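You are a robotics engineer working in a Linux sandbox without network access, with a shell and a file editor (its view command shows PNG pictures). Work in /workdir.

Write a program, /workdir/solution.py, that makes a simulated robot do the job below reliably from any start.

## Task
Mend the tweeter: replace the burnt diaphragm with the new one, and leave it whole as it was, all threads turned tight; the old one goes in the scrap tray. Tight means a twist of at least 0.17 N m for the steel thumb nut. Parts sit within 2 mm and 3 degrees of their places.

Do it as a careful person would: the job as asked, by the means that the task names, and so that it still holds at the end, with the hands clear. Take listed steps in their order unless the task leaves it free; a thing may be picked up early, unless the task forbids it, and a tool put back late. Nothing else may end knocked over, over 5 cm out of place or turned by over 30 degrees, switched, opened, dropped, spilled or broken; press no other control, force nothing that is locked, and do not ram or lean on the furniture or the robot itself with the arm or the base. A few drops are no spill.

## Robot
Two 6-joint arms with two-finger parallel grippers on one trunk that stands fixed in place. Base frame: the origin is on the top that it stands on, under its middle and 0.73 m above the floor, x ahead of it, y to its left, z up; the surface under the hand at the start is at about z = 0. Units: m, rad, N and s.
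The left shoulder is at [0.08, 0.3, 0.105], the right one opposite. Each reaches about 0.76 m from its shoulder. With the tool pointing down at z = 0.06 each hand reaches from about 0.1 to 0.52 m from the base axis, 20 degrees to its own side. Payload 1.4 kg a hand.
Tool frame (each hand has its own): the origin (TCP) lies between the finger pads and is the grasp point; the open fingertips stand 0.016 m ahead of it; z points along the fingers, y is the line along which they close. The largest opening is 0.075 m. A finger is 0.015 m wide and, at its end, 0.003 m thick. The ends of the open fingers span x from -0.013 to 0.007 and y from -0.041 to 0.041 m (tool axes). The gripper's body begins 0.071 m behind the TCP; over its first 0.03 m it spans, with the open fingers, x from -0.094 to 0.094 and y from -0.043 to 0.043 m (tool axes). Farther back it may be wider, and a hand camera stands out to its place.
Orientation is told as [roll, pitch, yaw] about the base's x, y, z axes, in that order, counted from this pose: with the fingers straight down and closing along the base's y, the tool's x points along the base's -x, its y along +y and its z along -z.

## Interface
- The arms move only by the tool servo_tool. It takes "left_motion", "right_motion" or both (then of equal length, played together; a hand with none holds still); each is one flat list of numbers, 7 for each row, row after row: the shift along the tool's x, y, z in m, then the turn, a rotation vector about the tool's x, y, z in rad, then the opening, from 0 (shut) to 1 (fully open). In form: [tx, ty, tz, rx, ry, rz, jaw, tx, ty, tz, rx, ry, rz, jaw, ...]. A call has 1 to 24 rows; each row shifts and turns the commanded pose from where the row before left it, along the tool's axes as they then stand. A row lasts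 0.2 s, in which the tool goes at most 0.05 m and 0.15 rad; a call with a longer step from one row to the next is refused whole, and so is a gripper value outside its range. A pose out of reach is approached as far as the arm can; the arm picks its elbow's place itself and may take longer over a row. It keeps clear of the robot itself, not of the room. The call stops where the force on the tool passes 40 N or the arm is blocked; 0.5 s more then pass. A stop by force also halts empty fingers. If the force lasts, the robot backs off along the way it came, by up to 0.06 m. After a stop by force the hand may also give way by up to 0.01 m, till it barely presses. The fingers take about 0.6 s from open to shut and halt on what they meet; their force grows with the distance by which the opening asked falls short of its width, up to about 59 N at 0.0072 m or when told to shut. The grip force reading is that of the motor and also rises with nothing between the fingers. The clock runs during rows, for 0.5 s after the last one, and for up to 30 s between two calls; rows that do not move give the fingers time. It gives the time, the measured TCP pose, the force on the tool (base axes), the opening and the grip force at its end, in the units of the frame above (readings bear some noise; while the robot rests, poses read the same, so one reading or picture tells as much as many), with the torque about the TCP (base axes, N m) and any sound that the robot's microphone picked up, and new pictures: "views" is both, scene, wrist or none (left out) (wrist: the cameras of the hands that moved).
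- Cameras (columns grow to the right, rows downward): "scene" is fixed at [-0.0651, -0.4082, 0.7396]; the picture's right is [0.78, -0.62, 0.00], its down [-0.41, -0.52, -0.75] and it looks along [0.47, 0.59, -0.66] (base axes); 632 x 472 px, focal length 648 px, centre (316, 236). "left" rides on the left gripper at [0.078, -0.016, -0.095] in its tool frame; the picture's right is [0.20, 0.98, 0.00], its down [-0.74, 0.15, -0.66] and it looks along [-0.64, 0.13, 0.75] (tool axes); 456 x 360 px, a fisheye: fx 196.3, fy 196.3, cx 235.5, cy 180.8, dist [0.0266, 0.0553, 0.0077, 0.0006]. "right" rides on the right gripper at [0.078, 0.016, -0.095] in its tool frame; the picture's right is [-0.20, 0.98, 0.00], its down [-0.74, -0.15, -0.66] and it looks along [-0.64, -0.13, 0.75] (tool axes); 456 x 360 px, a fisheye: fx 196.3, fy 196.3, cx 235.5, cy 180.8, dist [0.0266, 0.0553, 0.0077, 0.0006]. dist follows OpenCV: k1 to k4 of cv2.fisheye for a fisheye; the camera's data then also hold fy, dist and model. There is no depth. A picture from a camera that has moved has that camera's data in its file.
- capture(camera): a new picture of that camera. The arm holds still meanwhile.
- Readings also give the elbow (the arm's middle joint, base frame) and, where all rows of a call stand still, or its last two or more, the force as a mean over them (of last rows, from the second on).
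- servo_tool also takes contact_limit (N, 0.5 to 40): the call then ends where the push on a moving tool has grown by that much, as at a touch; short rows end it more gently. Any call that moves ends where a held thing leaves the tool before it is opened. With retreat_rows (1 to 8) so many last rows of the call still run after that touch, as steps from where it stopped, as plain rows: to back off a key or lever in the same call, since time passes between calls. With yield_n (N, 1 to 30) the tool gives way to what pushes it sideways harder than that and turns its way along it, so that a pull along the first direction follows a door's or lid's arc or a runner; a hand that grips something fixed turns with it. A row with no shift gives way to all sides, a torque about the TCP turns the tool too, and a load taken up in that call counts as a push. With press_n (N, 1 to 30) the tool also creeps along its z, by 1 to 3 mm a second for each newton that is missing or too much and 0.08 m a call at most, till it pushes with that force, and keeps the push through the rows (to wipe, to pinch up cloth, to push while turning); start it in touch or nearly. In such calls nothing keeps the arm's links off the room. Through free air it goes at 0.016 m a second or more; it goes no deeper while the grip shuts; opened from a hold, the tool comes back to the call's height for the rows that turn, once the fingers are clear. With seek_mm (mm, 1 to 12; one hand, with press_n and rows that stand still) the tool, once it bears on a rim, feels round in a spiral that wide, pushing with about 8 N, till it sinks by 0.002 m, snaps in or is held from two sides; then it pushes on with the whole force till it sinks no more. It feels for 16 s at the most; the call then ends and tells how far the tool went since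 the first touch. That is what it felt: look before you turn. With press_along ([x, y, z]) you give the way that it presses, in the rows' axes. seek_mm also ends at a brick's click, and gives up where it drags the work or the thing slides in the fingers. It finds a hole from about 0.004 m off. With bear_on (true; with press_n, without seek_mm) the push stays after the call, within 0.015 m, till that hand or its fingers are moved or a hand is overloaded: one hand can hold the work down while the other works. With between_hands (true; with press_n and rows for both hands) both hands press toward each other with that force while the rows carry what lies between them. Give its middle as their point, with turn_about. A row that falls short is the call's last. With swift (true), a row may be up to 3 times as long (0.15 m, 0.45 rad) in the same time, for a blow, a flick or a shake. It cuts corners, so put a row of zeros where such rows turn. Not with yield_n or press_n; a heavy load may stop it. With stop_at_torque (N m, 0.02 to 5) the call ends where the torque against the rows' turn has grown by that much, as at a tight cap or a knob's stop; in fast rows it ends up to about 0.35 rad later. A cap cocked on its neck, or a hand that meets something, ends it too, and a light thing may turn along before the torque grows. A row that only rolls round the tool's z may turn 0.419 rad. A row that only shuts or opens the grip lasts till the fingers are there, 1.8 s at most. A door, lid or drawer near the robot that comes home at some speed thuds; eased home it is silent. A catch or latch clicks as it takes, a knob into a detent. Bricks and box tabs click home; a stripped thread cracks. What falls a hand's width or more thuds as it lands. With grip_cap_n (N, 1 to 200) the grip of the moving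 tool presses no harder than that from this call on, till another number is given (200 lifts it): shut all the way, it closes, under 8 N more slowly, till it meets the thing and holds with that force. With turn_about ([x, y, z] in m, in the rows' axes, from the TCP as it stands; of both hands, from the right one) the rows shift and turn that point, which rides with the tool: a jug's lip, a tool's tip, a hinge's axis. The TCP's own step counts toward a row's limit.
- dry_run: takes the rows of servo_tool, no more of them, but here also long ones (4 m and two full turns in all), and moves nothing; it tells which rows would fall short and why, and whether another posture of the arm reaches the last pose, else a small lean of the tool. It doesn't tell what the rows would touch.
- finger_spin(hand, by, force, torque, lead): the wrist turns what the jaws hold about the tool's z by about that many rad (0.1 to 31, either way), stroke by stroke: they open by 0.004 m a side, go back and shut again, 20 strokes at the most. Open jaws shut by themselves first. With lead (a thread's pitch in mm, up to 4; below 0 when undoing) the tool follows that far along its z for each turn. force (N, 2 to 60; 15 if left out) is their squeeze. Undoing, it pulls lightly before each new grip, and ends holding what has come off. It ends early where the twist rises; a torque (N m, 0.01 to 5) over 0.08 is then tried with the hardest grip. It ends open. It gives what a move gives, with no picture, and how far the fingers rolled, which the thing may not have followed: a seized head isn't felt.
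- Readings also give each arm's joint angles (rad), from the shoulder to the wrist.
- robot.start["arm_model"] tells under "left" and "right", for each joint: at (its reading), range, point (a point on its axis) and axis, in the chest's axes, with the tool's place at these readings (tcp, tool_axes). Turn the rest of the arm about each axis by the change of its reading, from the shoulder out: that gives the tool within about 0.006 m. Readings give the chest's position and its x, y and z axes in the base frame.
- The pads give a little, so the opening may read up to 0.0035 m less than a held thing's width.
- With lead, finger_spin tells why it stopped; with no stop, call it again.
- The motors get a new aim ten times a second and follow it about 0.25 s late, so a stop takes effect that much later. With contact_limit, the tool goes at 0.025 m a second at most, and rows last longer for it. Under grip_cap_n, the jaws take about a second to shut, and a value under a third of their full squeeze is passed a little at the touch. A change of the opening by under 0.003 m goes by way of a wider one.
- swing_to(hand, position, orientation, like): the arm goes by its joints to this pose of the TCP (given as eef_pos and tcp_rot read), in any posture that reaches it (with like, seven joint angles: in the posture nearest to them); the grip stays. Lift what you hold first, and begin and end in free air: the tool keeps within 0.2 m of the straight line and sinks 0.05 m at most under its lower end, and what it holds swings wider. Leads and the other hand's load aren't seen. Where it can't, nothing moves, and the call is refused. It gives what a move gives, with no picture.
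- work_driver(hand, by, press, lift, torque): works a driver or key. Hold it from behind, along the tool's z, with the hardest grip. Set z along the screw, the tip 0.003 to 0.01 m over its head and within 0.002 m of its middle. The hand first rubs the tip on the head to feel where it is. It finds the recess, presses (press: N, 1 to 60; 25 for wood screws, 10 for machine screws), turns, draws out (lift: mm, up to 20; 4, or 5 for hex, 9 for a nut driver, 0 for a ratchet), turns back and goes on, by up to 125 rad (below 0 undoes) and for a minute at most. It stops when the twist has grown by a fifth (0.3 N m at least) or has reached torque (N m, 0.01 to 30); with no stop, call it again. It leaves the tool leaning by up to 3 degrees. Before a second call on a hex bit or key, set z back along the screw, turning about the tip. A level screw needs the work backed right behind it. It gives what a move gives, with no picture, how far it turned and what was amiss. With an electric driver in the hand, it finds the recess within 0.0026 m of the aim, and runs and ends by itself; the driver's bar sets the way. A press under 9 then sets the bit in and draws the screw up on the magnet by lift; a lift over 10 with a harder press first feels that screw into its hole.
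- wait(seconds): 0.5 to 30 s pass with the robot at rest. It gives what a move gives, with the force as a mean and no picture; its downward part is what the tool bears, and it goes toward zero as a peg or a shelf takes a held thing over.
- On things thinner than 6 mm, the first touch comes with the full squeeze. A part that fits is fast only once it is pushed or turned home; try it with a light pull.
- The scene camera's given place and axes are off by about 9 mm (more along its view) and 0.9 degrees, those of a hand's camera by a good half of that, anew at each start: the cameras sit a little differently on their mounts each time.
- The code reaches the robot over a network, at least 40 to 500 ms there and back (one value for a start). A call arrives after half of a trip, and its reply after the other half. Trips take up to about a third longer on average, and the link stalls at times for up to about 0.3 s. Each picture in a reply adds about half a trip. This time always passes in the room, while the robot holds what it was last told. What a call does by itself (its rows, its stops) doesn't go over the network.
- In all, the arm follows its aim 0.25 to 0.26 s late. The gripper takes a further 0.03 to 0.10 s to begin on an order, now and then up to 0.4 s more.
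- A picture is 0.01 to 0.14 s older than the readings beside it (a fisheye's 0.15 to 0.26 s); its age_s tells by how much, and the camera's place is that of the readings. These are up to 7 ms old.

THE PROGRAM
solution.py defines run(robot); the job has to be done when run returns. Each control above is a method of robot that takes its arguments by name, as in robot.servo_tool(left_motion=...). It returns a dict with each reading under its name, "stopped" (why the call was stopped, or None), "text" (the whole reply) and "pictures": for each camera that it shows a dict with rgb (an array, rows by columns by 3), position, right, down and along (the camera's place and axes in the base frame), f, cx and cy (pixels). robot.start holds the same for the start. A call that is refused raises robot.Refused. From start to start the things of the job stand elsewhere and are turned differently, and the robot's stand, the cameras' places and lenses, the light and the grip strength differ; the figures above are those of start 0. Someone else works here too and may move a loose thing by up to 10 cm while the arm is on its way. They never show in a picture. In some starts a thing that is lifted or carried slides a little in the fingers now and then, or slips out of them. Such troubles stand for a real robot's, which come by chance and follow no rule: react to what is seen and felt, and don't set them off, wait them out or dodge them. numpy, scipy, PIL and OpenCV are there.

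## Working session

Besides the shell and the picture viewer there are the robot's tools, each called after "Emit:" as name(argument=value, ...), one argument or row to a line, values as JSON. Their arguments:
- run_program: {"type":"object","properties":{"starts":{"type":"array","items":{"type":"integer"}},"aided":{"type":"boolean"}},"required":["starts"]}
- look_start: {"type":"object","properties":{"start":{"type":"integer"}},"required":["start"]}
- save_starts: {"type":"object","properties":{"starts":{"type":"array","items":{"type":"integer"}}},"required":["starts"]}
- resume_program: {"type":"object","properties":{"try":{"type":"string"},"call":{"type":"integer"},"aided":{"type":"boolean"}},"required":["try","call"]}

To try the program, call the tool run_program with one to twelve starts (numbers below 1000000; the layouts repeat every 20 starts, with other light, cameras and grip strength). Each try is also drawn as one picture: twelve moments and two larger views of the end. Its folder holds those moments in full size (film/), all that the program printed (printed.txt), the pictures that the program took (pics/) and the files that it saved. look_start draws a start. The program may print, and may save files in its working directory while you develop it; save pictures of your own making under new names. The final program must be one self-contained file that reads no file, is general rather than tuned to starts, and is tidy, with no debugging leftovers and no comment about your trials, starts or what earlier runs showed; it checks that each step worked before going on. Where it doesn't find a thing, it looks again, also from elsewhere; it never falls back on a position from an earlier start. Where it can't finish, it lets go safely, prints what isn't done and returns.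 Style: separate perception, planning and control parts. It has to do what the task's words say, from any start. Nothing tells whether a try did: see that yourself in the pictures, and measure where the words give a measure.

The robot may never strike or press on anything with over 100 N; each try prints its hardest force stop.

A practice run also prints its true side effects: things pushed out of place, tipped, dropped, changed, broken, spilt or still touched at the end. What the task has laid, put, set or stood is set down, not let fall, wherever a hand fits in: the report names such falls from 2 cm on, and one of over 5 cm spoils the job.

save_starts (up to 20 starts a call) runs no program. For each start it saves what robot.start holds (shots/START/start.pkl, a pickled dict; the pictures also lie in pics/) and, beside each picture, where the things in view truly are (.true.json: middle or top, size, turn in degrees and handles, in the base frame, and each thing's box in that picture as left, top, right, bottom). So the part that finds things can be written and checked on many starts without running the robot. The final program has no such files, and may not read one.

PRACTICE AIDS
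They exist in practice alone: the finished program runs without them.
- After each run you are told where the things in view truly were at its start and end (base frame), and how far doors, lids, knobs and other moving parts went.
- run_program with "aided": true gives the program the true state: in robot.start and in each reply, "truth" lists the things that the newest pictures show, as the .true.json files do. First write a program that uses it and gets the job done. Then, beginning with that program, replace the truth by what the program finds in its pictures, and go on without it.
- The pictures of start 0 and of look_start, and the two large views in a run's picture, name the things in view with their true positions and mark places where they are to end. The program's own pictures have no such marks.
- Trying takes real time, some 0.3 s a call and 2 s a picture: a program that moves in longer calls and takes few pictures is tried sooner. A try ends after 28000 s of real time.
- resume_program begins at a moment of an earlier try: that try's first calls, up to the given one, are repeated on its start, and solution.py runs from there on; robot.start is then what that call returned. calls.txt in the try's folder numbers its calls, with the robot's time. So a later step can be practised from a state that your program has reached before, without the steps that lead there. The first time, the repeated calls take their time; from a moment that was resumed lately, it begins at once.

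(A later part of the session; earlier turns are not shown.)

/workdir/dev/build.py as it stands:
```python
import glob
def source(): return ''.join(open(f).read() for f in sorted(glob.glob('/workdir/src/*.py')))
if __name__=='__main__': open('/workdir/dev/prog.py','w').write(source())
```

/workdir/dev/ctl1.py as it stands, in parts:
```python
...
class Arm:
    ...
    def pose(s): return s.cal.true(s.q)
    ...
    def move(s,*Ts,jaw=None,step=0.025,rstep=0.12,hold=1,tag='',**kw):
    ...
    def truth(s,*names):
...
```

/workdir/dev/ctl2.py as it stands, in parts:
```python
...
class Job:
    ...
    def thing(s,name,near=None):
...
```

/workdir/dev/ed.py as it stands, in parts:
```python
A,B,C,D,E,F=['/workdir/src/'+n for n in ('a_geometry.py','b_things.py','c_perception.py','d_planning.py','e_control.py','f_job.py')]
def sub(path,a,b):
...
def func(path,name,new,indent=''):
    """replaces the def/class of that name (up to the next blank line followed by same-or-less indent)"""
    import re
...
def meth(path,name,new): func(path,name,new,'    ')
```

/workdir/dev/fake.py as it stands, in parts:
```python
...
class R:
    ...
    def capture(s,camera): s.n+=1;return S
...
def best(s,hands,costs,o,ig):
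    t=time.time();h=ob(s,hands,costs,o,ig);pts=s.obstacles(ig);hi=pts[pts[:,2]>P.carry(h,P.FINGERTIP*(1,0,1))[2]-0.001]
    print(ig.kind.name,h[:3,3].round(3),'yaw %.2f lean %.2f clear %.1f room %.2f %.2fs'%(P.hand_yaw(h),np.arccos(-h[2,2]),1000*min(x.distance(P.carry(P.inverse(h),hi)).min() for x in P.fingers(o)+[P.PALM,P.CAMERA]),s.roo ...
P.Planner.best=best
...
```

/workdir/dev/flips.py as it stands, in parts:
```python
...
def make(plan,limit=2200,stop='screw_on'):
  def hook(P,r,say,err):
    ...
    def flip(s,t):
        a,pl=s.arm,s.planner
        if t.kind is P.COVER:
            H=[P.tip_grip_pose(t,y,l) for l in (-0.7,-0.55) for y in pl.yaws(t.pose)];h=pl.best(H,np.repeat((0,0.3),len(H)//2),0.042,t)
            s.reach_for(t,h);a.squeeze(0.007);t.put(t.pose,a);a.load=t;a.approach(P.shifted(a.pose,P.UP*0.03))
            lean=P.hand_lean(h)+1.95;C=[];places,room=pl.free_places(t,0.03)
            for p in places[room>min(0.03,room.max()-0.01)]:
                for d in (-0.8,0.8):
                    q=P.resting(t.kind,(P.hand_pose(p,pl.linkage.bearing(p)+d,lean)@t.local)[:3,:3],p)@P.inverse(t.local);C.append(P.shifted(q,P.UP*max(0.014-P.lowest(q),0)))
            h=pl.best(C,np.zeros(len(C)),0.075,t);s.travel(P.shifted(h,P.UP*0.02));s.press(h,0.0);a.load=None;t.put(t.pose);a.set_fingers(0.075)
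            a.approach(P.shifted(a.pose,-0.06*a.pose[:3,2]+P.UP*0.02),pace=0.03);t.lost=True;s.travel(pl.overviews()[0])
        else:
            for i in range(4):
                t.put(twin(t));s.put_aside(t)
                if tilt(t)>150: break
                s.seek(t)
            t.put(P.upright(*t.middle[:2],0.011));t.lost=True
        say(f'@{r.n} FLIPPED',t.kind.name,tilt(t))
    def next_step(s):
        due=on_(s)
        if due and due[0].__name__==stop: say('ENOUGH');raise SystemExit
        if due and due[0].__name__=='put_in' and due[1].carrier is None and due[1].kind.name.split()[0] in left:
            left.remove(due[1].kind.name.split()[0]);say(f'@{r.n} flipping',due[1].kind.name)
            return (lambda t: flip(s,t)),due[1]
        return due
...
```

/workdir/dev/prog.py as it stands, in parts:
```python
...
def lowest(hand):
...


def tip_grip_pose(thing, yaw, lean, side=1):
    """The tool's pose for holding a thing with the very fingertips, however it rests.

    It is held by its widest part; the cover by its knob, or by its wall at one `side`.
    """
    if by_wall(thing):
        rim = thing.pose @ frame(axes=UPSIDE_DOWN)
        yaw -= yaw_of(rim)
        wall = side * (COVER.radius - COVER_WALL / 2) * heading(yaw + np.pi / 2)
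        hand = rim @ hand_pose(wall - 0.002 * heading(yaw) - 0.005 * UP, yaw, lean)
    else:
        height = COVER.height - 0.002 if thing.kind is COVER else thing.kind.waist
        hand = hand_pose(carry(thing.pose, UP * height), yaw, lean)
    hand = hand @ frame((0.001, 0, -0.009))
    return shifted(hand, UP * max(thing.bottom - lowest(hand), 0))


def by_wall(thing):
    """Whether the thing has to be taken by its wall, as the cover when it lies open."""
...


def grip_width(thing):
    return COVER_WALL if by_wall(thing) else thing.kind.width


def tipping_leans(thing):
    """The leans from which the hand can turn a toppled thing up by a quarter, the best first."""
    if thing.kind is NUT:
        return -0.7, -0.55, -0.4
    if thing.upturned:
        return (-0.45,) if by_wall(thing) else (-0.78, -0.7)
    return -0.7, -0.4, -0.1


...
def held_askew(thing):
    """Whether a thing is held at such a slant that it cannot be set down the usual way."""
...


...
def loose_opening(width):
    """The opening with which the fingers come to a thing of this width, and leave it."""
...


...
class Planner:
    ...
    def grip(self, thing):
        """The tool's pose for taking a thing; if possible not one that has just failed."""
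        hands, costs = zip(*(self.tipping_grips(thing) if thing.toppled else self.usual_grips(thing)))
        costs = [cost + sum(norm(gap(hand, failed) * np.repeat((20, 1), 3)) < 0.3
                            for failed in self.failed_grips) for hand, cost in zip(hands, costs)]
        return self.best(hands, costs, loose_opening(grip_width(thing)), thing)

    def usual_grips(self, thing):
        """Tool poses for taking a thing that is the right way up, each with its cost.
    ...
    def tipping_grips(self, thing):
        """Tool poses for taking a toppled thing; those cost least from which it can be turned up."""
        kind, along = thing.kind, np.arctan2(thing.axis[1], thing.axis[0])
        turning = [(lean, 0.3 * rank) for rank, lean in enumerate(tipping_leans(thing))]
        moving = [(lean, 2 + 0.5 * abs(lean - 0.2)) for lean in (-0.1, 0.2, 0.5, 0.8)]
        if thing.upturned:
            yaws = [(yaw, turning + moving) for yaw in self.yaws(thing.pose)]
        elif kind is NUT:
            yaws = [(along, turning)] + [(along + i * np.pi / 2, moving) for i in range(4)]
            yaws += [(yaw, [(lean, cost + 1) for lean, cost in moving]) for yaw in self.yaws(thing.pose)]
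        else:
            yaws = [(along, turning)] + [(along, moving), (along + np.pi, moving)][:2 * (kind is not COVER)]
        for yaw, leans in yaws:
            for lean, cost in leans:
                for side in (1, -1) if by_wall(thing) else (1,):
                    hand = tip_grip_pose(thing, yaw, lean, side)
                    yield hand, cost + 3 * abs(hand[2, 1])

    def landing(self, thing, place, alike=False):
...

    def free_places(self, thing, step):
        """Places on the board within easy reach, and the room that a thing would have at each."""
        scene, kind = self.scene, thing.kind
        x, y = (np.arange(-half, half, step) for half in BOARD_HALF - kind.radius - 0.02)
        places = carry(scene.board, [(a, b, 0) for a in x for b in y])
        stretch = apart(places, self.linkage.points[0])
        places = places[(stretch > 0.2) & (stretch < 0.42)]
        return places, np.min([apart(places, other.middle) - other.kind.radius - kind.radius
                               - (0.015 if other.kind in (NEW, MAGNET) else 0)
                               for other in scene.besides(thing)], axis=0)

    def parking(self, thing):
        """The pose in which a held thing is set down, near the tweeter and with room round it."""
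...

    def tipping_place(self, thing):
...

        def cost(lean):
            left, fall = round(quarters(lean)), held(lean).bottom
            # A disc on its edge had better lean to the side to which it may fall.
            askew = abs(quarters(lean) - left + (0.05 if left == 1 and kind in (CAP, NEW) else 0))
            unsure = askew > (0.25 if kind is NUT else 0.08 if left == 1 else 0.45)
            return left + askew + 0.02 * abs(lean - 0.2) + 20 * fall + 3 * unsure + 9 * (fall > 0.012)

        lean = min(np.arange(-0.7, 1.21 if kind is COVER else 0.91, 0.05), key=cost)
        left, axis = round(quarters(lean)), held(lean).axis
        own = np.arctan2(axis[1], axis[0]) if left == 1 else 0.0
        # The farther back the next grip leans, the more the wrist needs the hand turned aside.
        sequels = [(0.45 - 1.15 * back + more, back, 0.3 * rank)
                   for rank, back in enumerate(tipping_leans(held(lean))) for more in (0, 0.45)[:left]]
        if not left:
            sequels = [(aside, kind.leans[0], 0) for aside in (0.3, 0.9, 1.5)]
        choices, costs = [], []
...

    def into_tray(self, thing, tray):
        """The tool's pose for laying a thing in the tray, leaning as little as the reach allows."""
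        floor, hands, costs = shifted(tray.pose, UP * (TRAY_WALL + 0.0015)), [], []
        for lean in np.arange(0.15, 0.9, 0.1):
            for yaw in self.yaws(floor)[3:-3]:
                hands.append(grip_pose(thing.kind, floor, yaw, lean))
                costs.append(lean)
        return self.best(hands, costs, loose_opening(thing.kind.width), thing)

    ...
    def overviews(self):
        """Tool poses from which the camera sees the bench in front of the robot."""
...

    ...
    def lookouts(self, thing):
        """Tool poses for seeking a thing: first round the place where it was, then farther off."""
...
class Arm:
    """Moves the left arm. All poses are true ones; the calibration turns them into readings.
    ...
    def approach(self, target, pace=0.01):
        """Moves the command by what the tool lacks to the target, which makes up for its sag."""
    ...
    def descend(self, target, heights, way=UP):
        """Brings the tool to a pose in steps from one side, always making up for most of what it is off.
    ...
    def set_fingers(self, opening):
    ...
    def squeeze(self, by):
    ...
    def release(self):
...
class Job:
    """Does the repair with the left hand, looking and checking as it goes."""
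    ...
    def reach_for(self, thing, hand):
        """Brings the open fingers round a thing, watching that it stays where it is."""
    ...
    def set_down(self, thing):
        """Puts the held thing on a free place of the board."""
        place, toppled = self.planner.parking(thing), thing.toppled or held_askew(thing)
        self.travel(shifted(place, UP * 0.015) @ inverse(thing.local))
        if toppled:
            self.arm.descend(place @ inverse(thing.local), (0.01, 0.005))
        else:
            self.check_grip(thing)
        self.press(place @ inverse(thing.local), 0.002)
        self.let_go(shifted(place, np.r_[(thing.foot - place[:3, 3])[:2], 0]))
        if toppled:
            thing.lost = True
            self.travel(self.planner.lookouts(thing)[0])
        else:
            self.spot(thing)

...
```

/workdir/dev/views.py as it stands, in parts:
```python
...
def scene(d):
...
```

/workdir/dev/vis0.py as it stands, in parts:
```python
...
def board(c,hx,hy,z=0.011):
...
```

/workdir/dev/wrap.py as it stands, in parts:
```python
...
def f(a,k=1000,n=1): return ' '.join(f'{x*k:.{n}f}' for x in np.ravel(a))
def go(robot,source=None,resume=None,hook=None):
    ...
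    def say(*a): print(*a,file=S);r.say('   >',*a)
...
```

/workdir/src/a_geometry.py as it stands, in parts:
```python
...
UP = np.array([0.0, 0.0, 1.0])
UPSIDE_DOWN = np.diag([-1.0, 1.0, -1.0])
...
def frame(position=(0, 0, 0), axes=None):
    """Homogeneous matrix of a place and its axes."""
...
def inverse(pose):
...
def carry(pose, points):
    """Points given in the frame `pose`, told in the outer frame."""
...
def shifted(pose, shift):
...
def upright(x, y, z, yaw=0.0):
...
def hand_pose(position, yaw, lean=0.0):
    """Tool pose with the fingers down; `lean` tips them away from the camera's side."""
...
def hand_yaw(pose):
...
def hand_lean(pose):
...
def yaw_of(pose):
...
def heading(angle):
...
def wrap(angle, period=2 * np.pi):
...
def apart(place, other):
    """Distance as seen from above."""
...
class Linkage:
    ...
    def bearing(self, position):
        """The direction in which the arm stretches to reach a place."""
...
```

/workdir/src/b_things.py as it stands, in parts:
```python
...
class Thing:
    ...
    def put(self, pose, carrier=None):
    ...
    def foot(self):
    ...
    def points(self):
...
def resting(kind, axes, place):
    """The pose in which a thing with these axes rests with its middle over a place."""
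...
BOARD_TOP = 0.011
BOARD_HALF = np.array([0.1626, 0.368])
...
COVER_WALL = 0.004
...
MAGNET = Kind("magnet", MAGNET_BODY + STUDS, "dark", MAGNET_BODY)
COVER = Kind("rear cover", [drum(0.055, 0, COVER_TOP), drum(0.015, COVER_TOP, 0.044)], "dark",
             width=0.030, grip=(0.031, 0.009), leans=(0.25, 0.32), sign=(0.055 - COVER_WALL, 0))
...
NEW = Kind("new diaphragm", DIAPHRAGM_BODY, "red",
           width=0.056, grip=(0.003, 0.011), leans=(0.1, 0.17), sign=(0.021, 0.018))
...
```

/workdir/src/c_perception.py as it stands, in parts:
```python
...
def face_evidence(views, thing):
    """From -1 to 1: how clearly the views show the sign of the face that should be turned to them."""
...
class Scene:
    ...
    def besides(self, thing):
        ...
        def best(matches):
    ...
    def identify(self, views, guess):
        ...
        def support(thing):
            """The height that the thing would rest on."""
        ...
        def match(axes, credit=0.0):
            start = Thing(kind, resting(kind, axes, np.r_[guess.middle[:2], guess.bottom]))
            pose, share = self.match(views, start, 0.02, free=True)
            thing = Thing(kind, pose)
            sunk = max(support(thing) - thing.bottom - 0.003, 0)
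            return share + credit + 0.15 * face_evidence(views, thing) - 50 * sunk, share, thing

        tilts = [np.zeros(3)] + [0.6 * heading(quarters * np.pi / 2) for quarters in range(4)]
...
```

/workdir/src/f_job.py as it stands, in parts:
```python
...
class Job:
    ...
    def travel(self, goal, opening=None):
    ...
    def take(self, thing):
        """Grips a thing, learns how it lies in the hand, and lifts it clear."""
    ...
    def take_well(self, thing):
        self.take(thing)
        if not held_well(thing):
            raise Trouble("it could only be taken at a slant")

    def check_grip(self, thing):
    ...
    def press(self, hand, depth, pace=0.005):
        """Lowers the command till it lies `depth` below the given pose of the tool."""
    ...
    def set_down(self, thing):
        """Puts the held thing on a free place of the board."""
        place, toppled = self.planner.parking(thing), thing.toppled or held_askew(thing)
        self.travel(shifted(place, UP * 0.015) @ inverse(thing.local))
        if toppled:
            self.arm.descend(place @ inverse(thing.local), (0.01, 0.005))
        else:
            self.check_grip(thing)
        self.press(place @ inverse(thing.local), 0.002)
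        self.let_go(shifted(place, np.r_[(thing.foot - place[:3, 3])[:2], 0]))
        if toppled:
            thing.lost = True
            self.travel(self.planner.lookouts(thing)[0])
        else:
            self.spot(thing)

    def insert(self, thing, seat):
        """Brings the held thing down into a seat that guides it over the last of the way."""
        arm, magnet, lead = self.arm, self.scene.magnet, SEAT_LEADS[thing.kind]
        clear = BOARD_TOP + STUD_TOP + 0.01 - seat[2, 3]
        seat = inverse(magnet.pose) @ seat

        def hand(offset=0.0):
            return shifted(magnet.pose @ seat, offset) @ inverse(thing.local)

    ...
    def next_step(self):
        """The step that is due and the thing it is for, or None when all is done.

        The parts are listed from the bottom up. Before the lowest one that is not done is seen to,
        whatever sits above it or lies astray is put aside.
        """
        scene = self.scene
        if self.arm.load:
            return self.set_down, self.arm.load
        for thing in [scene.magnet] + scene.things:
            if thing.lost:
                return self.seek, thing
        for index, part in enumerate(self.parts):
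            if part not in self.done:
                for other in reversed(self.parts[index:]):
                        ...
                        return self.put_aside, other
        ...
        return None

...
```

```bash
cd /workdir && ls runs/*/calls.pkl 2>/dev/null | wc -l; ls runs/*/pics 2>/dev/null | head; ls shots | head -3; ls shots/0 2>/dev/null; du -sh runs; df -h /workdir | tail -1; cat dev/wrap.py; cat dev/rec.py
```

```text
40
0
1
10
pics
start.pkl
998M	runs
/dev/vda        252G  2.7G   79G   4% /
"""Development only: runs the built program with logging, and compares its beliefs with the truth."""
import sys,os,time,traceback,types,pickle
import numpy as np
from rec import Rec
NAMES={'thumb nut':'steel thumb nut','damper cap':'yellow damper cap','magnet':'horn tweeter magnet'}
def f(a,k=1000,n=1): return ' '.join(f'{x*k:.{n}f}' for x in np.ravel(a))
def go(robot,source=None,resume=None,hook=None):
    P=types.ModuleType('prog');sys.modules['prog']=P;src=source or open('/workdir/dev/prog.py').read();open('prog_used.py','w').write(src);exec(compile(src,'prog_used.py','exec'),P.__dict__)
    r=Rec(robot,resume);S=open('sum.txt','w',buffering=1);J=[None];clock=[0]
    def say(*a): print(*a,file=S);r.say('   >',*a)
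    def W():
        s=J[0].scene;m=r.truth['horn tweeter magnet'][0]
        return P.upright(*s.magnet.foot[:2],0,P.yaw_of(s.board))@P.inverse(P.upright(*m['centre'][:2],0))
    def err(t,pose=None):
        T=r.truth.get(NAMES.get(t.kind.name,t.kind.name))
        if not T or 'horn tweeter magnet' not in r.truth: return ''
        pose=t.pose if pose is None else pose;w=W();c=P.carry(P.inverse(w),P.carry(pose,P.UP*t.kind.height/2));x=min(T,key=lambda x:np.linalg.norm(x['centre']-c))
        o=f"e[{f(c-x['centre'])}] z{x['foot_top_z'][0]*1000:.0f}"+(f" TILT{x['tilt']}" if x['tilt']>1 else '')
        if t.kind is P.COVER: o+=' dy%.1f'%np.degrees(P.wrap(P.yaw_of(P.inverse(w)@pose)-np.radians(x['yaw']+90),2*np.pi/3))
        if t.kind is P.NUT and abs(x['foot_top_z'][0]-0.078)<0.006: o+=' yaw%.0f'%x['yaw']
        return o
    def after(cls,name,fn):
        old=getattr(cls,name)
        def new(self,*a,**k):
            res=old(self,*a,**k);fn(self,res,*a,**k);return res
        setattr(cls,name,new)
    def before(cls,name,fn):
        old=getattr(cls,name)
        def new(self,*a,**k):
            fn(self,*a,**k);return old(self,*a,**k)
        new.__name__=name
        setattr(cls,name,new)
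    after(P.Job,'__init__',lambda s,res,*a:J.__setitem__(0,s))
    def noted(s,res,reply): clock[0]=reply['clock']
    after(P.Arm,'note',noted)
    def played(s,res,*a,**k):
        z=s.pose[:3,2];r.say('     at',f(s.pose[:3,3]),'yaw %.2f'%P.hand_yaw(s.pose),'lag',f(P.gap(s.aim,s.pose)[:3]),err(s.load) if s.load else '')
        if res and 'torque' not in res: say(f'#{r.n} STOP',res[:150])
    after(P.Arm,'play',played)
    B=open('beliefs.pkl','wb')
    def looked(s,v,**k):
        sc=s.scene;pickle.dump(dict(n=r.n,cam=v.pose,mount=v.mount,opening=v.opening,truth=dict(r.truth),board=sc.board,magnet=sc.magnet.pose,lost=[t.lost for t in sc.things],
            things=[(t.kind.name,t.pose,'arm' if t.carrier is s.arm else 'magnet' if t.carrier is sc.magnet else 'tray' if t.carrier else None) for t in sc.things]),B);B.flush()
        r.say(f'     look #{r.n} b{v.board_support[0]}/{v.board_support[1]} t{v.tweeter_support[0]}/{v.tweeter_support[1]}')
        if v.tweeter_support[1]>20 and v.tweeter_support[0]<0.6*v.tweeter_support[1] or v.board_support[1]>20 and v.board_support[0]<0.6*v.board_support[1]: say(f'#{r.n} WEAK b{v.board_support[0]}/{v.board_support[1]} t{v.tweeter_support[0]}/{v.tweeter_support[1]}')
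    after(P.Job,'look',looked)
    last=[0];ofit=P.fit
    def fit(*a,**k):
        res=ofit(*a,**k);last[0]=max(last[0],res[1]);return res
    P.fit=fit
    after(P.Scene,'match_nut',lambda s,res,*a,**k:last.__setitem__(0,max(last[0],res[1])))
    def sup(v=None):
        x=last[0];last[0]=0;return '%.2f'%x
    after(P.Scene,'locate',lambda s,res,v,t,*a,**k:say(f'#{r.n} loc',t.kind.name.split()[-1][:5],sup(v),'NONE '+err(t) if res is None else f"d[{f((res-t.pose)[:2,3])}] "+err(t,res)+(' axis '+f(res[:3,2],1,2) if res[2,2]<0.99 else '')))
    after(P.Scene,'in_hand',lambda s,res,v,t,*a,**k:say(f'#{r.n} held',sup(v),'NONE '+err(t) if res is None else f"d[{f(P.gap(res,t.pose)[:3])}|{f(P.gap(res,t.pose)[3:],57.3)}] "+err(t,res)))
    after(P.Scene,'gauge',lambda s,res,v,t,h:say(f'#{r.n} gauge',sup(),'NONE' if res is None else f"d[{f((res-t.pose)[:3,3])}] "+err(t,res)))
    after(P.Scene,'find',lambda s,res,v,t,j:say(f'#{r.n} found',t.kind.name,f(t.middle,1000,0),sup(),err(t)) if res else None)
    after(P.Scene,'identify',lambda s,res,v,t:say(f'#{r.n} ident',t.kind.name,'guess',f(t.foot,1000,0),sup(),'NONE '+err(t) if res is None else 'axis '+f(res[:3,2],1,2)+' '+err(t,res)))
    after(P.Planner,'closeups',lambda s,res,t:None if res else say(f'#{r.n} no closeups',f(t.foot,1000,0)))
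    after(P.Job,'sits',lambda s,res,t,*a:say(f'#{r.n} sits',res,err(t)))
    def surveyed(s,res):
        c=s.scene.calibration;say('survey board',f(s.scene.board[:2,3]),f(P.yaw_of(s.scene.board),57.3),'studs',f(np.array(s.scene.stud_turns)-P.yaw_of(s.scene.board),57.3),'magnet',f(P.carry(P.inverse(s.scene.board),s.scene.magnet.foot)[:2]),'mount',f(c.state[c.MOUNT]))
    after(P.Job,'survey',surveyed)
    for name in ('put_aside','scrap','put_in','screw_on'):
        before(P.Job,name,lambda s,t,*a,name=name:say(f'== #{r.n} t{clock[0]:.0f} {name} {t.kind.name} at',f(t.foot,1000,0)))
    after(P.Job,'take',lambda s,res,t:say(f'#{r.n} taken o{s.arm.opening} g{s.arm.grip_force} yaw%.2f lean%.2f'%(P.hand_yaw(s.arm.pose),P.hand_lean(s.arm.pose)),err(t)))
    after(P.Job,'press',lambda s,res,*a,**k:say(f'#{r.n} press',f(P.gap(s.arm.pose,a[0])[:3]),err(s.arm.load) if s.arm.load else ''))
    after(P.Job,'insert',lambda s,res,t,*a,**k:say(f'#{r.n} inserted',err(t)))
    after(P.Job,'unscrew',lambda s,res,t:say(f'#{r.n} off g{s.arm.grip_force}',err(t)))
    def stroked(s,res,nut,*a,**k):
        (say if 'stop_at_torque' in k else r.say)(f'#{r.n} stroke g{s.arm.grip_force:.0f} T{s.arm.torque}',(res or '')[:18],err(nut))
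    after(P.Job,'stroke',stroked)
    def printed(*a):
        print(*a);e=sys.exc_info()[1]
        say(f'!! #{r.n}',*a,'' if e is None or isinstance(e,P.Trouble) else 'CRASH '+' | '.join(l.strip() for l in traceback.format_exc().split('\n') if 'prog_used' in l)[-400:]+repr(e))
    P.print=printed
    def dump(s,*a):
        sc=s.scene;c=sc.calibration
        pickle.dump(dict(n=r.n,state=c.state,cov=c.covariance,board=sc.board,magnet=sc.magnet.pose,done=[t in s.done for t in sc.things],turns=sc.stud_turns,command=s.arm.command,asked=s.arm.asked,
            things=[(t.kind.name,t.local,None if t.carrier is None else 'magnet' if t.carrier is sc.magnet else 'tray' if t.carrier is sc.tray else 'arm',getattr(t,'lost',False)) for t in sc.things]),open(f'state{r.n}.pkl','wb'))
    before(P.Job,'next_step',dump);P.dump=dump
    if hasattr(P.Job,'wiggle'): after(P.Job,'wiggle',lambda s,res:say(f'#{r.n} wiggle',f(s.arm.load.foot[2]),err(s.arm.load)))
    if hasattr(P.Arm,'descend'): after(P.Arm,'descend',lambda s,res,T,h,*a:say(f'#{r.n} descend',f(s.pose[:3,3]-T[:3,3]),err(s.load)) if s.load else None)
    if hook: hook(P,r,say,err)
    t0=time.process_time()
    try: P.run(r)
    except Exception: say('CRASH',' | '.join(l.strip() for l in traceback.format_exc().split('\n') if 'prog_used' in l or 'solution' in l or l[:1] not in ' T')[-500:],repr(sys.exc_info()[1]))
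    say(f'END #{r.n} t{clock[0]:.0f} cpu{time.process_time()-t0:.0f}')

def restore(P,r,job,run,n):
    """Gives a fresh job the beliefs that an earlier try had after call n."""
    from rec import load
    D=pickle.load(open(f'/workdir/runs/{run}/state{n}.pkl','rb'));L=load(run)[:n+1];sc=job.scene;c=sc.calibration;a=job.arm
    for nm,kw,rep in L[1:]: pickle.dump((nm,kw,rep),r.f);r.note(rep)
    r.n=n;r.old=[];c.state,c.covariance=D['state'],D['cov'];sc.board=D['board'];sc.magnet=P.Thing(P.MAGNET,D['magnet']);sc.stud_turns=D['turns']
    a.note([x[2] for x in L if 'left_opening' in x[2]][-1]);a.command,a.asked=D['command'],D['asked']
    K={k.name:k for k in (P.COVER,P.CAP,P.BURNT,P.NUT,P.NEW,P.TRAY)}
    for name,local,carrier,lost in D['things']:
        t=sc.add(K[name],local);t.carrier=carrier;t.lost=lost
        if carrier=='arm': a.load=t;a.width=t.kind.width
        if t.kind is P.TRAY: sc.tray=t
    T=sc.things;job.parts=[T[2],T[6],T[1],T[0]]+T[3:6];job.done={t for t,d in zip(T,D.get('done',[])) if d}
    for t in sc.things: t.carrier={None:None,'magnet':sc.magnet,'arm':a,'tray':sc.tray}[t.carrier]
"""Development only: logs every call, and replays an earlier try's replies for resume_program."""
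import pickle, numpy as np, os, time
class Rec:
    def __init__(s,robot,resume=None):
        s.r=robot;s.Refused=robot.Refused if robot else Exception;s.old=[];s.n=0;s.f=open('calls.pkl','wb');s.t=open('log.txt','w',buffering=1);s.truth={}
        if resume:
            s.old=load(resume[0])[:resume[1]+1];s.start=s.old[0][2]
        else: s.start=robot.start
        pickle.dump(('start',{},s.start),s.f);s.note(s.start)
    def note(s,r):
        if r.get('truth'):
            T={}
            for t in r['truth']:
                if 'size' in t and 'centre' in t: T.setdefault(t['name'],[]).append(t)
            s.truth.update(T)
    def say(s,*a): print(*a,file=s.t)
    def __getattr__(s,name):
        def call(**kw):
            s.n+=1;t0=time.time()
            if s.n<len(s.old):
                nm,_,r=s.old[s.n]
                if nm!=name: raise RuntimeError(f'replay mismatch at {s.n}: {nm} vs {name}')
            else: r=getattr(s.r,name)(**kw)
            pickle.dump((name,kw,r),s.f);s.f.flush();s.note(r)
            if name!='capture':
                ex=[l for l in r['text'].split('\n') if not l.startswith(('clock','left_','right_','chest','left joints allow','right joints allow'))]
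                d='right' if kw.get('hand')=='right' or 'right_motion' in kw else 'left'
                k={a:b for a,b in kw.items() if not a.endswith('motion') and a!='hand'}
                if d+'_eef_pos' in r: s.say(f"#{s.n} {name[:5]} {k or ''} t{r['clock']} w{time.time()-t0:.0f} o{r[d+'_opening']} g{r[d+'_grip_force']} F{r[d+'_ft_force']} T{r[d+'_ft_torque']}",r['stopped'] or '',' | '.join(ex))
                else: s.say(f"#{s.n} {name} {r['text']}")
            return r
        return call
def load(run):
    out=[];f=open(f'/workdir/runs/{run}/calls.pkl','rb')
    while True:
        try: out.append(pickle.load(f))
        except EOFError: return out
```

View /workdir/runs/020_start82/film.png

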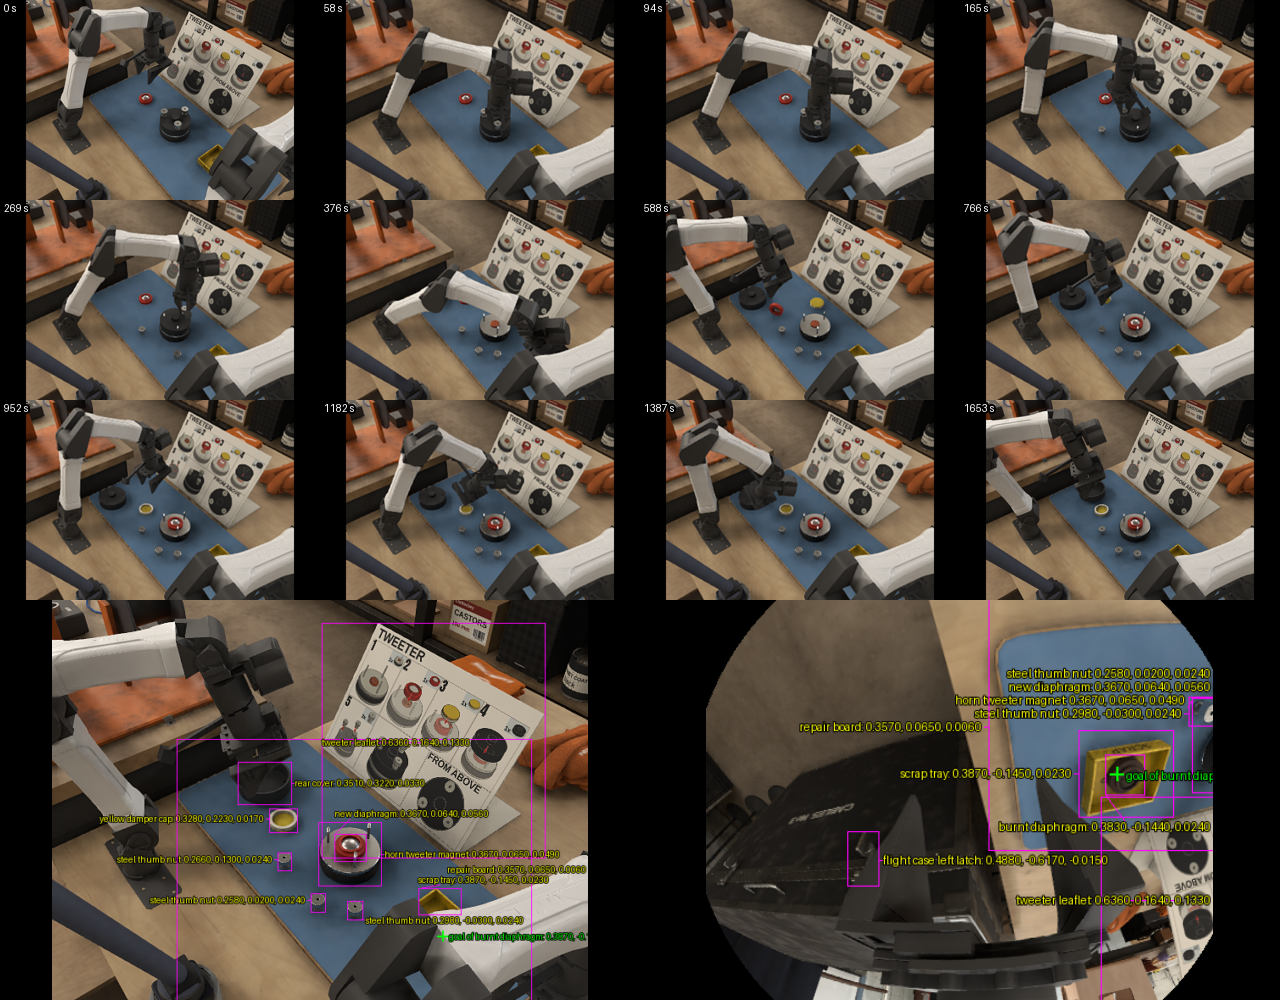

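```bash
cd /workdir && for r in runs/0{09,10,11,12,13,14,15,16,17}_*; do [ -f $r/sum.txt ] && grep -H "ident" $r/sum.txt | grep -v NONE | sed 's/runs.//;s/.sum.txt//;s/guess.*axis/axis/' | awk '{print}' ; done | grep -v "thumb nut" | awk '{k=$3; t=0; for(i=1;i<=NF;i++) if($i ~ /^TILT/) t=substr($i,5)+0; b=(t<5)?"flat":(t<60)?"tilted":(t<120)?"edge":"flipped"; n[k" "b]++} END{for(k in n) print k,n[k]}' | sort; echo; grep -H "slipped\|slid\|DROP" runs/0{09,10,11,12,13,14,15,16,17}_*/sum.txt | sed 's/.*#[0-9]* //' | cut -c1-50 | sort | uniq -c | sort -rn | head -20; echo; grep -H "cover.*TILT\(1[0-9][0-9]\|[6-9][0-9]\)" runs/0{09,10,11,12,13,14,15,16,17}_*/sum.txt | cut -d: -f1 | uniq -c; ls runs/*/calls.pkl | sed 's/runs.//;s/.calls.pkl//' | tr '\n' ' '
```

```text
burnt flipped 1
damper flat 4
damper tilted 2
new flat 28
new flipped 7
new tilted 1
rear flat 7
rear flipped 21
rear tilted 4

     18 thumb nut: it slipped from the fingers 
     10 rear cover: it slipped from the fingers 
      6 damper cap: it slipped from the fingers 
      5 new diaphragm: it slipped from the fingers 
      2 new diaphragm: it has slid in the fingers 
      2 burnt diaphragm: it slipped from the fingers 
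      1 thumb nut: it has slid in the fingers 
      1 runs/017_start95/sum.txt:@203 DROP new diaphragm f
      1 runs/017_start94/sum.txt:@228 DROP damper cap from
      1 runs/017_start93/sum.txt:@452 DROP thumb nut from 
      1 runs/017_start93/sum.txt:@346 DROP thumb nut from 
      1 runs/017_start93/sum.txt:@229 DROP rear cover from
      1 runs/017_start92/sum.txt:@316 DROP rear cover from
      1 runs/017_start92/sum.txt:@252 DROP damper cap from
      1 runs/017_start92/sum.txt:@205 DROP new diaphragm f
      1 runs/017_start92/sum.txt:@128 DROP rear cover from
      1 runs/017_start91/sum.txt:@292 DROP rear cover from
      1 runs/017_start91/sum.txt:@229 DROP damper cap from
      1 runs/017_start91/sum.txt:@185 DROP new diaphragm f
      1 runs/017_start90/sum.txt:@324 DROP rear cover from

     28 runs/016_start74/sum.txt
     28 runs/017_start88/sum.txt
     28 runs/017_start91/sum.txt
004_start0 005_start0 006_start0 006_start1 006_start13 006_start5 007_start0 007_start2 007_start3 007_start6 009_start10 009_start11 009_start12 009_start14 009_start15 009_start16 009_start17 009_start18 009_start4 009_start7 009_start8 009_start9 010_start0 010_start10 010_start14 010_start18 012_start10 013_start24 014_start42 015_start60 015_start61 015_start62 015_start63 015_start68 015_start69 017_start84 017_start85 017_start86 017_start88 018_start88 grep: runs/009_*/sum.txt: No such file or directory
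grep: runs/009_*/sum.txt: No such file or directory
```

```bash
cd /workdir && cat > /tmp/e5.py <<'EOF'
import sys; sys.path.insert(0,'/workdir/dev')
from ed import *
func(D,'tip_grip_pose','''
def tip_grip_pose(thing, yaw, lean):
    """The tool's pose for holding a thing by its widest part with the fingertips, however it rests."""
    hand = hand_pose(carry(thing.pose, UP * thing.kind.waist), yaw, lean) @ frame((0.001, 0, -0.009))
    return shifted(hand, UP * max(thing.bottom - lowest(hand), 0))


def pinch_pose(cover, yaw, side):
    """The tool's pose for pinching the wall of the upturned cover, to the hand's left or right."""
    rim = cover.pose @ frame(axes=UPSIDE_DOWN)
    yaw -= yaw_of(rim)
    wall = side * (COVER.radius - COVER_WALL / 2) * heading(yaw + np.pi / 2)
    return rim @ hand_pose(wall - 0.003 * heading(yaw), yaw, -0.45) @ frame((0.001, 0, -0.006))
''')
func(D,'by_wall','''
def grip_width(thing):
    return COVER_WALL if thing.kind is COVER and thing.toppled else thing.kind.width
''')
sub(D,'''def grip_width(thing):
    return COVER_WALL if by_wall(thing) else thing.kind.width


''','')
sub(D,'''    if thing.upturned:
        return (-0.45,) if by_wall(thing) else (-0.78, -0.7)
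    return -0.7, -0.4, -0.1
''','''    return (-0.78, -0.7) if thing.upturned else (-0.7, -0.4, -0.1)
''')
sub(D,'''        if thing.upturned:
            yaws = [(yaw, turning + moving) for yaw in self.yaws(thing.pose)]
''','''        if thing.upturned:
            yaws = [(yaw, turning + moving) for yaw in self.yaws(thing.pose)]
''')
sub(D,'''            yaws = [(along, turning)] + [(along, moving), (along + np.pi, moving)][:2 * (kind is not COVER)]
        for yaw, leans in yaws:
            for lean, cost in leans:
                for side in (1, -1) if by_wall(thing) else (1,):
                    hand = tip_grip_pose(thing, yaw, lean, side)
                    yield hand, cost + 3 * abs(hand[2, 1])
''','''            yaws = [(along, turning), (along, moving), (along + np.pi, moving)]
        return [(tip_grip_pose(thing, yaw, lean), cost) for yaw, leans in yaws for lean, cost in leans]

    def pinches(self, cover):
        """Tool poses for taking the upturned cover; those cost least whose fingers close level."""
        hands = [pinch_pose(cover, yaw, side) for yaw in self.yaws(cover.pose) for side in (1, -1)]
        return [(hand, 3 * abs(hand[2, 1])) for hand in hands]
''')
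sub(D,'''        hands, costs = zip(*(self.tipping_grips(thing) if thing.toppled else self.usual_grips(thing)))
''','''        grips = self.pinches if thing.kind is COVER else self.tipping_grips
        hands, costs = zip(*(grips(thing) if thing.toppled else self.usual_grips(thing)))
''')
meth(D,'free_places','''
    def spare_room(self, thing, places):
        """How far a thing would be from the others at each of these places."""
        return np.min([apart(places, other.middle) - other.kind.radius - thing.kind.radius
                       - (0.015 if other.kind in (NEW, MAGNET) else 0)
                       for other in self.scene.besides(thing)], axis=0)

    def free_places(self, thing, step):
        """Places on the board within easy reach, and the room that a thing would have at each."""
        x, y = (np.arange(-half, half, step) for half in BOARD_HALF - thing.kind.radius - 0.02)
        places = carry(self.scene.board, [(a, b, 0) for a in x for b in y])
        stretch = apart(places, self.linkage.points[0])
        places = places[(stretch > 0.2) & (stretch < 0.42)]
        return places, self.spare_room(thing, places)
''')
sub(D,'''    def into_tray(self, thing, tray):''','''    def turning_place(self, cover):
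        """The tool's pose for standing the pinched cover on its edge, with room for it to come down."""
        hands, costs = [], []
        for place, room in zip(*self.free_places(cover, 0.03)):
            for yaw in self.yaws(upright(*place))[3:-3] if room > 0 else []:
                edge = place + COVER.radius * heading(yaw)
                axes = (hand_pose(edge, yaw, 1.12) @ cover.local)[:3, :3]
                hands.append(resting(COVER, axes, edge) @ inverse(cover.local))
                costs.append(apart(place, cover.foot) + 20 * max(0.03 - room, 0)
                             + 30 * max(-self.spare_room(cover, edge), 0))
        return self.best(hands, costs, loose_opening(COVER_WALL), cover)

    def into_tray(self, thing, tray):''')
sub(D,'np.arange(-0.7, 1.21 if kind is COVER else 0.91, 0.05)','np.arange(-0.7, 0.91, 0.05)')
sub(F,'''    def insert(self, thing, seat):''','''    def turn_over(self, cover):
        """Stands the pinched cover on its edge and draws it back till it comes down on its rim."""
        arm, hand = self.arm, self.planner.turning_place(cover)
        back = -heading(hand_yaw(hand))
        self.travel(shifted(hand, UP * 0.015))
        arm.descend(hand, (0.01, 0.005))
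        self.press(hand, 0.002)
        cover.put(upright(*(cover.foot + COVER.radius * back)[:2], BOARD_TOP))
        arm.load, cover.lost = None, True
        arm.set_fingers(arm.opening - 0.001)
        arm.move(shifted(arm.aim, 0.045 * back - 0.006 * UP), pace=0.004)
        arm.release()
        arm.move(shifted(arm.aim, 0.07 * back + 0.02 * UP), pace=0.006)
        self.travel(self.planner.lookouts(cover)[0])

    def insert(self, thing, seat):''')
sub(F,'''        place, toppled = self.planner.parking(thing), thing.toppled or held_askew(thing)
''','''        place, toppled = self.planner.parking(thing), thing.toppled or held_askew(thing)
''')
sub(F,'''        else:
            self.take(thing)
        self.set_down(thing)
''','''        else:
            self.take(thing)
''')
sub(F,'''        if self.arm.load:
            return self.set_down, self.arm.load
''','''        if self.arm.load:
            return self.turn_over if self.arm.width == COVER_WALL else self.set_down, self.arm.load
''')
sub(C,'''            sunk = max(support(thing) - thing.bottom - 0.003, 0)
            return share + credit + 0.15 * face_evidence(views, thing) - 50 * sunk, share, thing
''','''            over = thing.bottom - support(thing)
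            hovers = over > 0.008 and apart(thing.middle, self.magnet.foot) > MAGNET.radius
            credit += 0.15 * face_evidence(views, thing) + 50 * min(over + 0.003, 0) - 0.2 * hovers
            return share + credit, share, thing
''')
EOF
python3 /tmp/e5.py && python3 dev/build.py && grep -n "put_aside\|set_down" src/f_job.py dev/*.py | cut -c1-170
```

```text
src/f_job.py:182:    def set_down(self, thing):
src/f_job.py:350:    def put_aside(self, thing):
src/f_job.py:424:            return self.turn_over if self.arm.width == COVER_WALL else self.set_down, self.arm.load
src/f_job.py:432:                        return self.put_aside, other
src/f_job.py:457:                if step not in (self.seek, self.set_down):
dev/drops.py:13:            if n=='put_aside' and t.carrier is s.scene.magnet and s.parts[0] not in s.done: cur[0]={6:0,5:1,4:2,3:3,2:4}[i]
dev/exp013.py:47:            job.set_down(nut)
dev/exp013.py:50:            if arm.load: job.set_down(nut)
dev/flips.py:24:                t.put(twin(t));s.put_aside(t)
dev/prog.py:1845:    def set_down(self, thing):
dev/prog.py:2013:    def put_aside(self, thing):
dev/prog.py:2087:            return self.turn_over if self.arm.width == COVER_WALL else self.set_down, self.arm.load
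dev/prog.py:2095:                        return self.put_aside, other
dev/prog.py:2120:                if step not in (self.seek, self.set_down):
dev/wrap.py:64:    for name in ('put_aside','scrap','put_in','screw_on'):
```

```bash
cd /workdir && cat > /tmp/e6.py <<'EOF'
import sys; sys.path.insert(0,'/workdir/dev')
from ed import *
sub(F,'''        else:
            self.take(thing)

    def scrap''','''        else:
            self.take(thing)
        self.set_down(thing)

    def scrap''')
sub(F,'''            return self.turn_over if self.arm.width == COVER_WALL else self.set_down, self.arm.load
''','''            return self.set_down, self.arm.load
''')
sub(F,'''        """Puts the held thing on a free place of the board."""
''','''        """Puts the held thing on a free place of the board."""
        if thing.kind is COVER and held_askew(thing):
            self.turn_over(thing)
            return
''')
EOF
python3 /tmp/e6.py && python3 dev/build.py && grep -n "grip_width" src/*.py && cat > dev/flipc.py <<'EOF'
"""Development only: turns the cover over as soon as it is off, n times, and stops when it is upright again."""
import os,numpy as np,wrap
from wrap import f
def make(times=2,limit=1500,flip_first=True):
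  def hook(P,r,say,err):
    left=[times];on_=P.Job.next_step;on=P.Arm.note
    def tilt(t):
        r.capture(camera='scene');return r.truth[t.kind.name][0]['tilt']
    def flip(s,t):
        a,pl=s.arm,s.planner
        def knob(y,l): return P.hand_pose(P.carry(t.pose,P.UP*0.042),y,l)@P.frame((0.001,0,-0.009))
        H=[knob(y,l) for l in (-0.7,-0.55) for y in pl.yaws(t.pose)];h=pl.best(H,np.repeat((0,0.3),len(H)//2),0.042,t)
        s.reach_for(t,h);a.squeeze(0.007);t.put(t.pose,a);a.load=t;a.approach(P.shifted(a.pose,P.UP*0.03))
        lean=P.hand_lean(h)+1.95;C=[];places,room=pl.free_places(t,0.03)
        for p in places[room>min(0.03,room.max()-0.01)]:
            for d in (-0.8,-0.4,0.4,0.8):
                y=pl.linkage.bearing(p)+d
                q=P.resting(t.kind,(P.hand_pose(p,y,lean)@t.local)[:3,:3],p)@P.inverse(t.local);C.append(P.shifted(q,P.UP*max(0.014-P.lowest(q),0)))
        h=pl.best(C,np.zeros(len(C)),0.075,t);s.travel(P.shifted(h,P.UP*0.02));s.press(h,0.0);a.load=None;t.put(P.upright(*t.foot[:2],0.011));a.set_fingers(0.075)
        a.approach(P.shifted(a.pose,-0.06*a.pose[:3,2]+P.UP*0.02),pace=0.03);t.lost=True;s.travel(pl.overviews()[0])
        say(f'@{r.n} FLIPPED',t.kind.name,tilt(t))
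    def next_step(s):
        due=on_(s);c=s.parts[3]
        if due and due[1].kind is P.CAP and c.carrier is None and not c.lost:
            say(f'@{r.n} cover tilt',tilt(c))
            if not left[0]: say('ENOUGH');raise SystemExit
            left[0]-=1;say(f'@{r.n} flipping')
            return (lambda t: flip(s,t)),c
        return due
    P.Job.next_step=next_step
    def note(s,rep):
        on(s,rep)
        if rep.get('clock',0)>limit: say('TIME UP');raise SystemExit
    P.Arm.note=note
    old=P.Arm.set_fingers
    def sf(s,o):
        old(s,o)
        if s.width==P.COVER_WALL: r.capture(camera='scene');say(f'#{r.n} fingers o{s.opening} g{s.grip_force} tilt',r.truth['rear cover'][0]['tilt'],'tcp',f(s.pose[:3,3],1000,0),'lean %.2f'%P.hand_lean(s.pose))
    P.Arm.set_fingers=sf
    run=P.run
    def guarded(robot):
        try: run(robot)
        except SystemExit: pass
    P.run=guarded
  return hook
EOF
cat > solution.py <<'EOF'
import sys; sys.path.insert(0,'/workdir/dev'); import wrap,flipc
def run(robot): wrap.go(robot,hook=flipc.make(2,1000))
EOF
```

```text
src/d_planning.py:32:def grip_width(thing):
src/d_planning.py:148:        return self.best(hands, costs, loose_opening(grip_width(thing)), thing)
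src/f_job.py:124:        arm.width, (way, clear) = grip_width(thing), way_out(thing, hand)
```

```bash
cd /workdir && sed -i 's/        if thing.kind is COVER and held_askew(thing):/        if self.arm.width == COVER_WALL:/' src/f_job.py && python3 dev/build.py && cd /tmp && python3 /workdir/dev/fake.py | tail -2
```

```text
The tweeter is mended.
356 679.1000000000166 10.87744951248169
```

Emit:
run_program(
  starts=[82,96],
  aided=true,
)

```text
start 82: the program ran to its end; ended at 914 s after 494 calls; force stops 0; side effects: none; picture: runs/021_start82/film.png
truly, at the start (base frame, m): new diaphragm middle [0.379, 0.266, 0.02], turned -56.0 degrees; rear cover middle [0.367, 0.065, 0.069], turned -90.0 degrees; steel thumb nut middle [0.41, 0.065, 0.089], turned -90.0 degrees; steel thumb nut middle [0.346, 0.102, 0.089], turned -90.0 degrees; steel thumb nut middle [0.346, 0.028, 0.089], turned -90.0 degrees; scrap tray top [0.387, -0.145, 0.015], turned -90.0 degrees; scrap tray middle [0.387, -0.145, 0.023], turned -90.0 degrees; horn tweeter magnet middle [0.367, 0.065, 0.049], turned -90.0 degrees; repair board middle [0.357, 0.065, 0.006], turned -90.0 degrees; tweeter leaflet middle [0.636, 0.164, 0.133], turned -91.0 degrees; flight case left latch middle [0.488, -0.617, -0.015], turned to 0.0 degrees (shut 0.0, open 70.0); cable reeler crank middle [0.306, 0.68, 0.312], turned to 0.0 degrees (shut 0.0, open 360.0)
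truly, at the end (base frame, m): new diaphragm middle [0.379, 0.266, 0.02], turned -56.0 degrees; yellow damper cap middle [0.367, 0.065, 0.065], turned -90.0 degrees; rear cover middle [0.348, 0.397, 0.033], turned 133.0 degrees; steel thumb nut middle [0.257, 0.017, 0.024], turned -136.0 degrees; steel thumb nut middle [0.297, -0.029, 0.024], turned -150.0 degrees; steel thumb nut middle [0.268, 0.13, 0.024], turned -131.0 degrees; burnt diaphragm middle [0.367, 0.065, 0.056], turned -90.0 degrees; scrap tray top [0.387, -0.145, 0.015], turned -90.0 degrees; scrap tray middle [0.387, -0.145, 0.023], turned -90.0 degrees; horn tweeter magnet middle [0.367, 0.065, 0.049], turned -90.0 degrees; repair board middle [0.357, 0.065, 0.006], turned -90.0 degrees; flight case left latch middle [0.488, -0.617, -0.015], turned to 0.0 degrees (shut 0.0, open 70.0); tweeter leaflet middle [0.636, 0.164, 0.133], turned -91.0 degrees
truly, parts that move: flight case left latch turns from 0 (shut) to 70 (open) degrees: 0 at the start, 0 to 0 on the way, 0 at the end; cable reeler crank turns from 0 (shut) to 360 (open) degrees: 0 at the start, 0 to 0 on the way, 0 at the end; tape drawer slides from 0 (shut) to 380 (open) mm: 0 at the start, 0 to 0 on the way, 0 at the end
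rear cover: the arm was stopped on its way
rear cover: the arm was stopped on its way
rear cover: the arm was stopped on its way
rear cover: the arm was stopped on its way
rear cover: the arm was stopped on its way
rear cover: the arm was stopped on its way
rear cover: the arm was stopped on its way
rear cover: the arm was stopped on its way
Given up: the arm was stopped on its way. Not done: the burnt diaphragm is not in the scrap tray; the new diaphragm is not in its place; the damper cap is not in its place; the rear cover is not in its place; the thumb nut is not screwed on tight; the thumb nut is not screwed on tight; the thumb nut is not screwed on tight.
The hand could not be drawn clear: the arm was stopped on its way.

start 96: the program ran to its end; ended at 998 s after 495 calls; force stops 0; side effects: none; picture: runs/021_start96/film.png
truly, at the start (base frame, m): new diaphragm middle [0.313, 0.242, 0.02], turned 100.0 degrees; rear cover middle [0.367, 0.065, 0.069], turned -90.0 degrees; steel thumb nut middle [0.41, 0.065, 0.089], turned -90.0 degrees; steel thumb nut middle [0.346, 0.102, 0.089], turned -90.0 degrees; steel thumb nut middle [0.346, 0.028, 0.089], turned -90.0 degrees; scrap tray top [0.387, -0.145, 0.015], turned -90.0 degrees; scrap tray middle [0.387, -0.145, 0.023], turned -90.0 degrees; horn tweeter magnet middle [0.367, 0.065, 0.049], turned -90.0 degrees; repair board middle [0.357, 0.065, 0.006], turned -90.0 degrees; flight case left latch middle [0.488, -0.617, -0.015], turned to 0.0 degrees (shut 0.0, open 70.0); tweeter leaflet middle [0.651, 0.005, 0.133], turned -93.0 degrees
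truly, at the end (base frame, m): yellow damper cap middle [0.367, 0.065, 0.065], turned -90.0 degrees; rear cover middle [0.553, 0.294, 0.022], turned -28.0 degrees; steel thumb nut middle [0.297, -0.034, 0.024], turned -179.0 degrees; steel thumb nut middle [0.466, 0.128, 0.024], turned -35.0 degrees; steel thumb nut middle [0.254, 0.112, 0.024], turned 0.0 degrees; burnt diaphragm middle [0.367, 0.065, 0.056], turned -90.0 degrees; scrap tray top [0.387, -0.145, 0.015], turned -90.0 degrees; horn tweeter magnet middle [0.367, 0.065, 0.049], turned -90.0 degrees; repair board middle [0.357, 0.065, 0.006], turned -90.0 degrees; scrap tray middle [0.387, -0.145, 0.023], turned -90.0 degrees; flight case left latch middle [0.488, -0.617, -0.015], turned to 0.0 degrees (shut 0.0, open 70.0); tweeter leaflet middle [0.651, 0.005, 0.133], turned -93.0 degrees
truly, parts that move: flight case left latch turns from 0 (shut) to 70 (open) degrees: 0 at the start, 0 to 0 on the way, 0 at the end; cable reeler crank turns from 0 (shut) to 360 (open) degrees: 0 at the start, 0 to 0 on the way, 0 at the end
rear cover: the arm was stopped on its way
rear cover: the rear cover is not in sight
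rear cover: the rear cover is not in sight
rear cover: the rear cover is not in sight
rear cover: the rear cover is not in sight
rear cover: the rear cover is not in sight
rear cover: the rear cover is not in sight
rear cover: the rear cover is not in sight
Given up: the rear cover is not in sight. Not done: the burnt diaphragm is not in the scrap tray; the new diaphragm is not in its place; the damper cap is not in its place; the rear cover is not in its place; the thumb nut is not screwed on tight; the thumb nut is not screwed on tight; the thumb nut is not screwed on tight.
```

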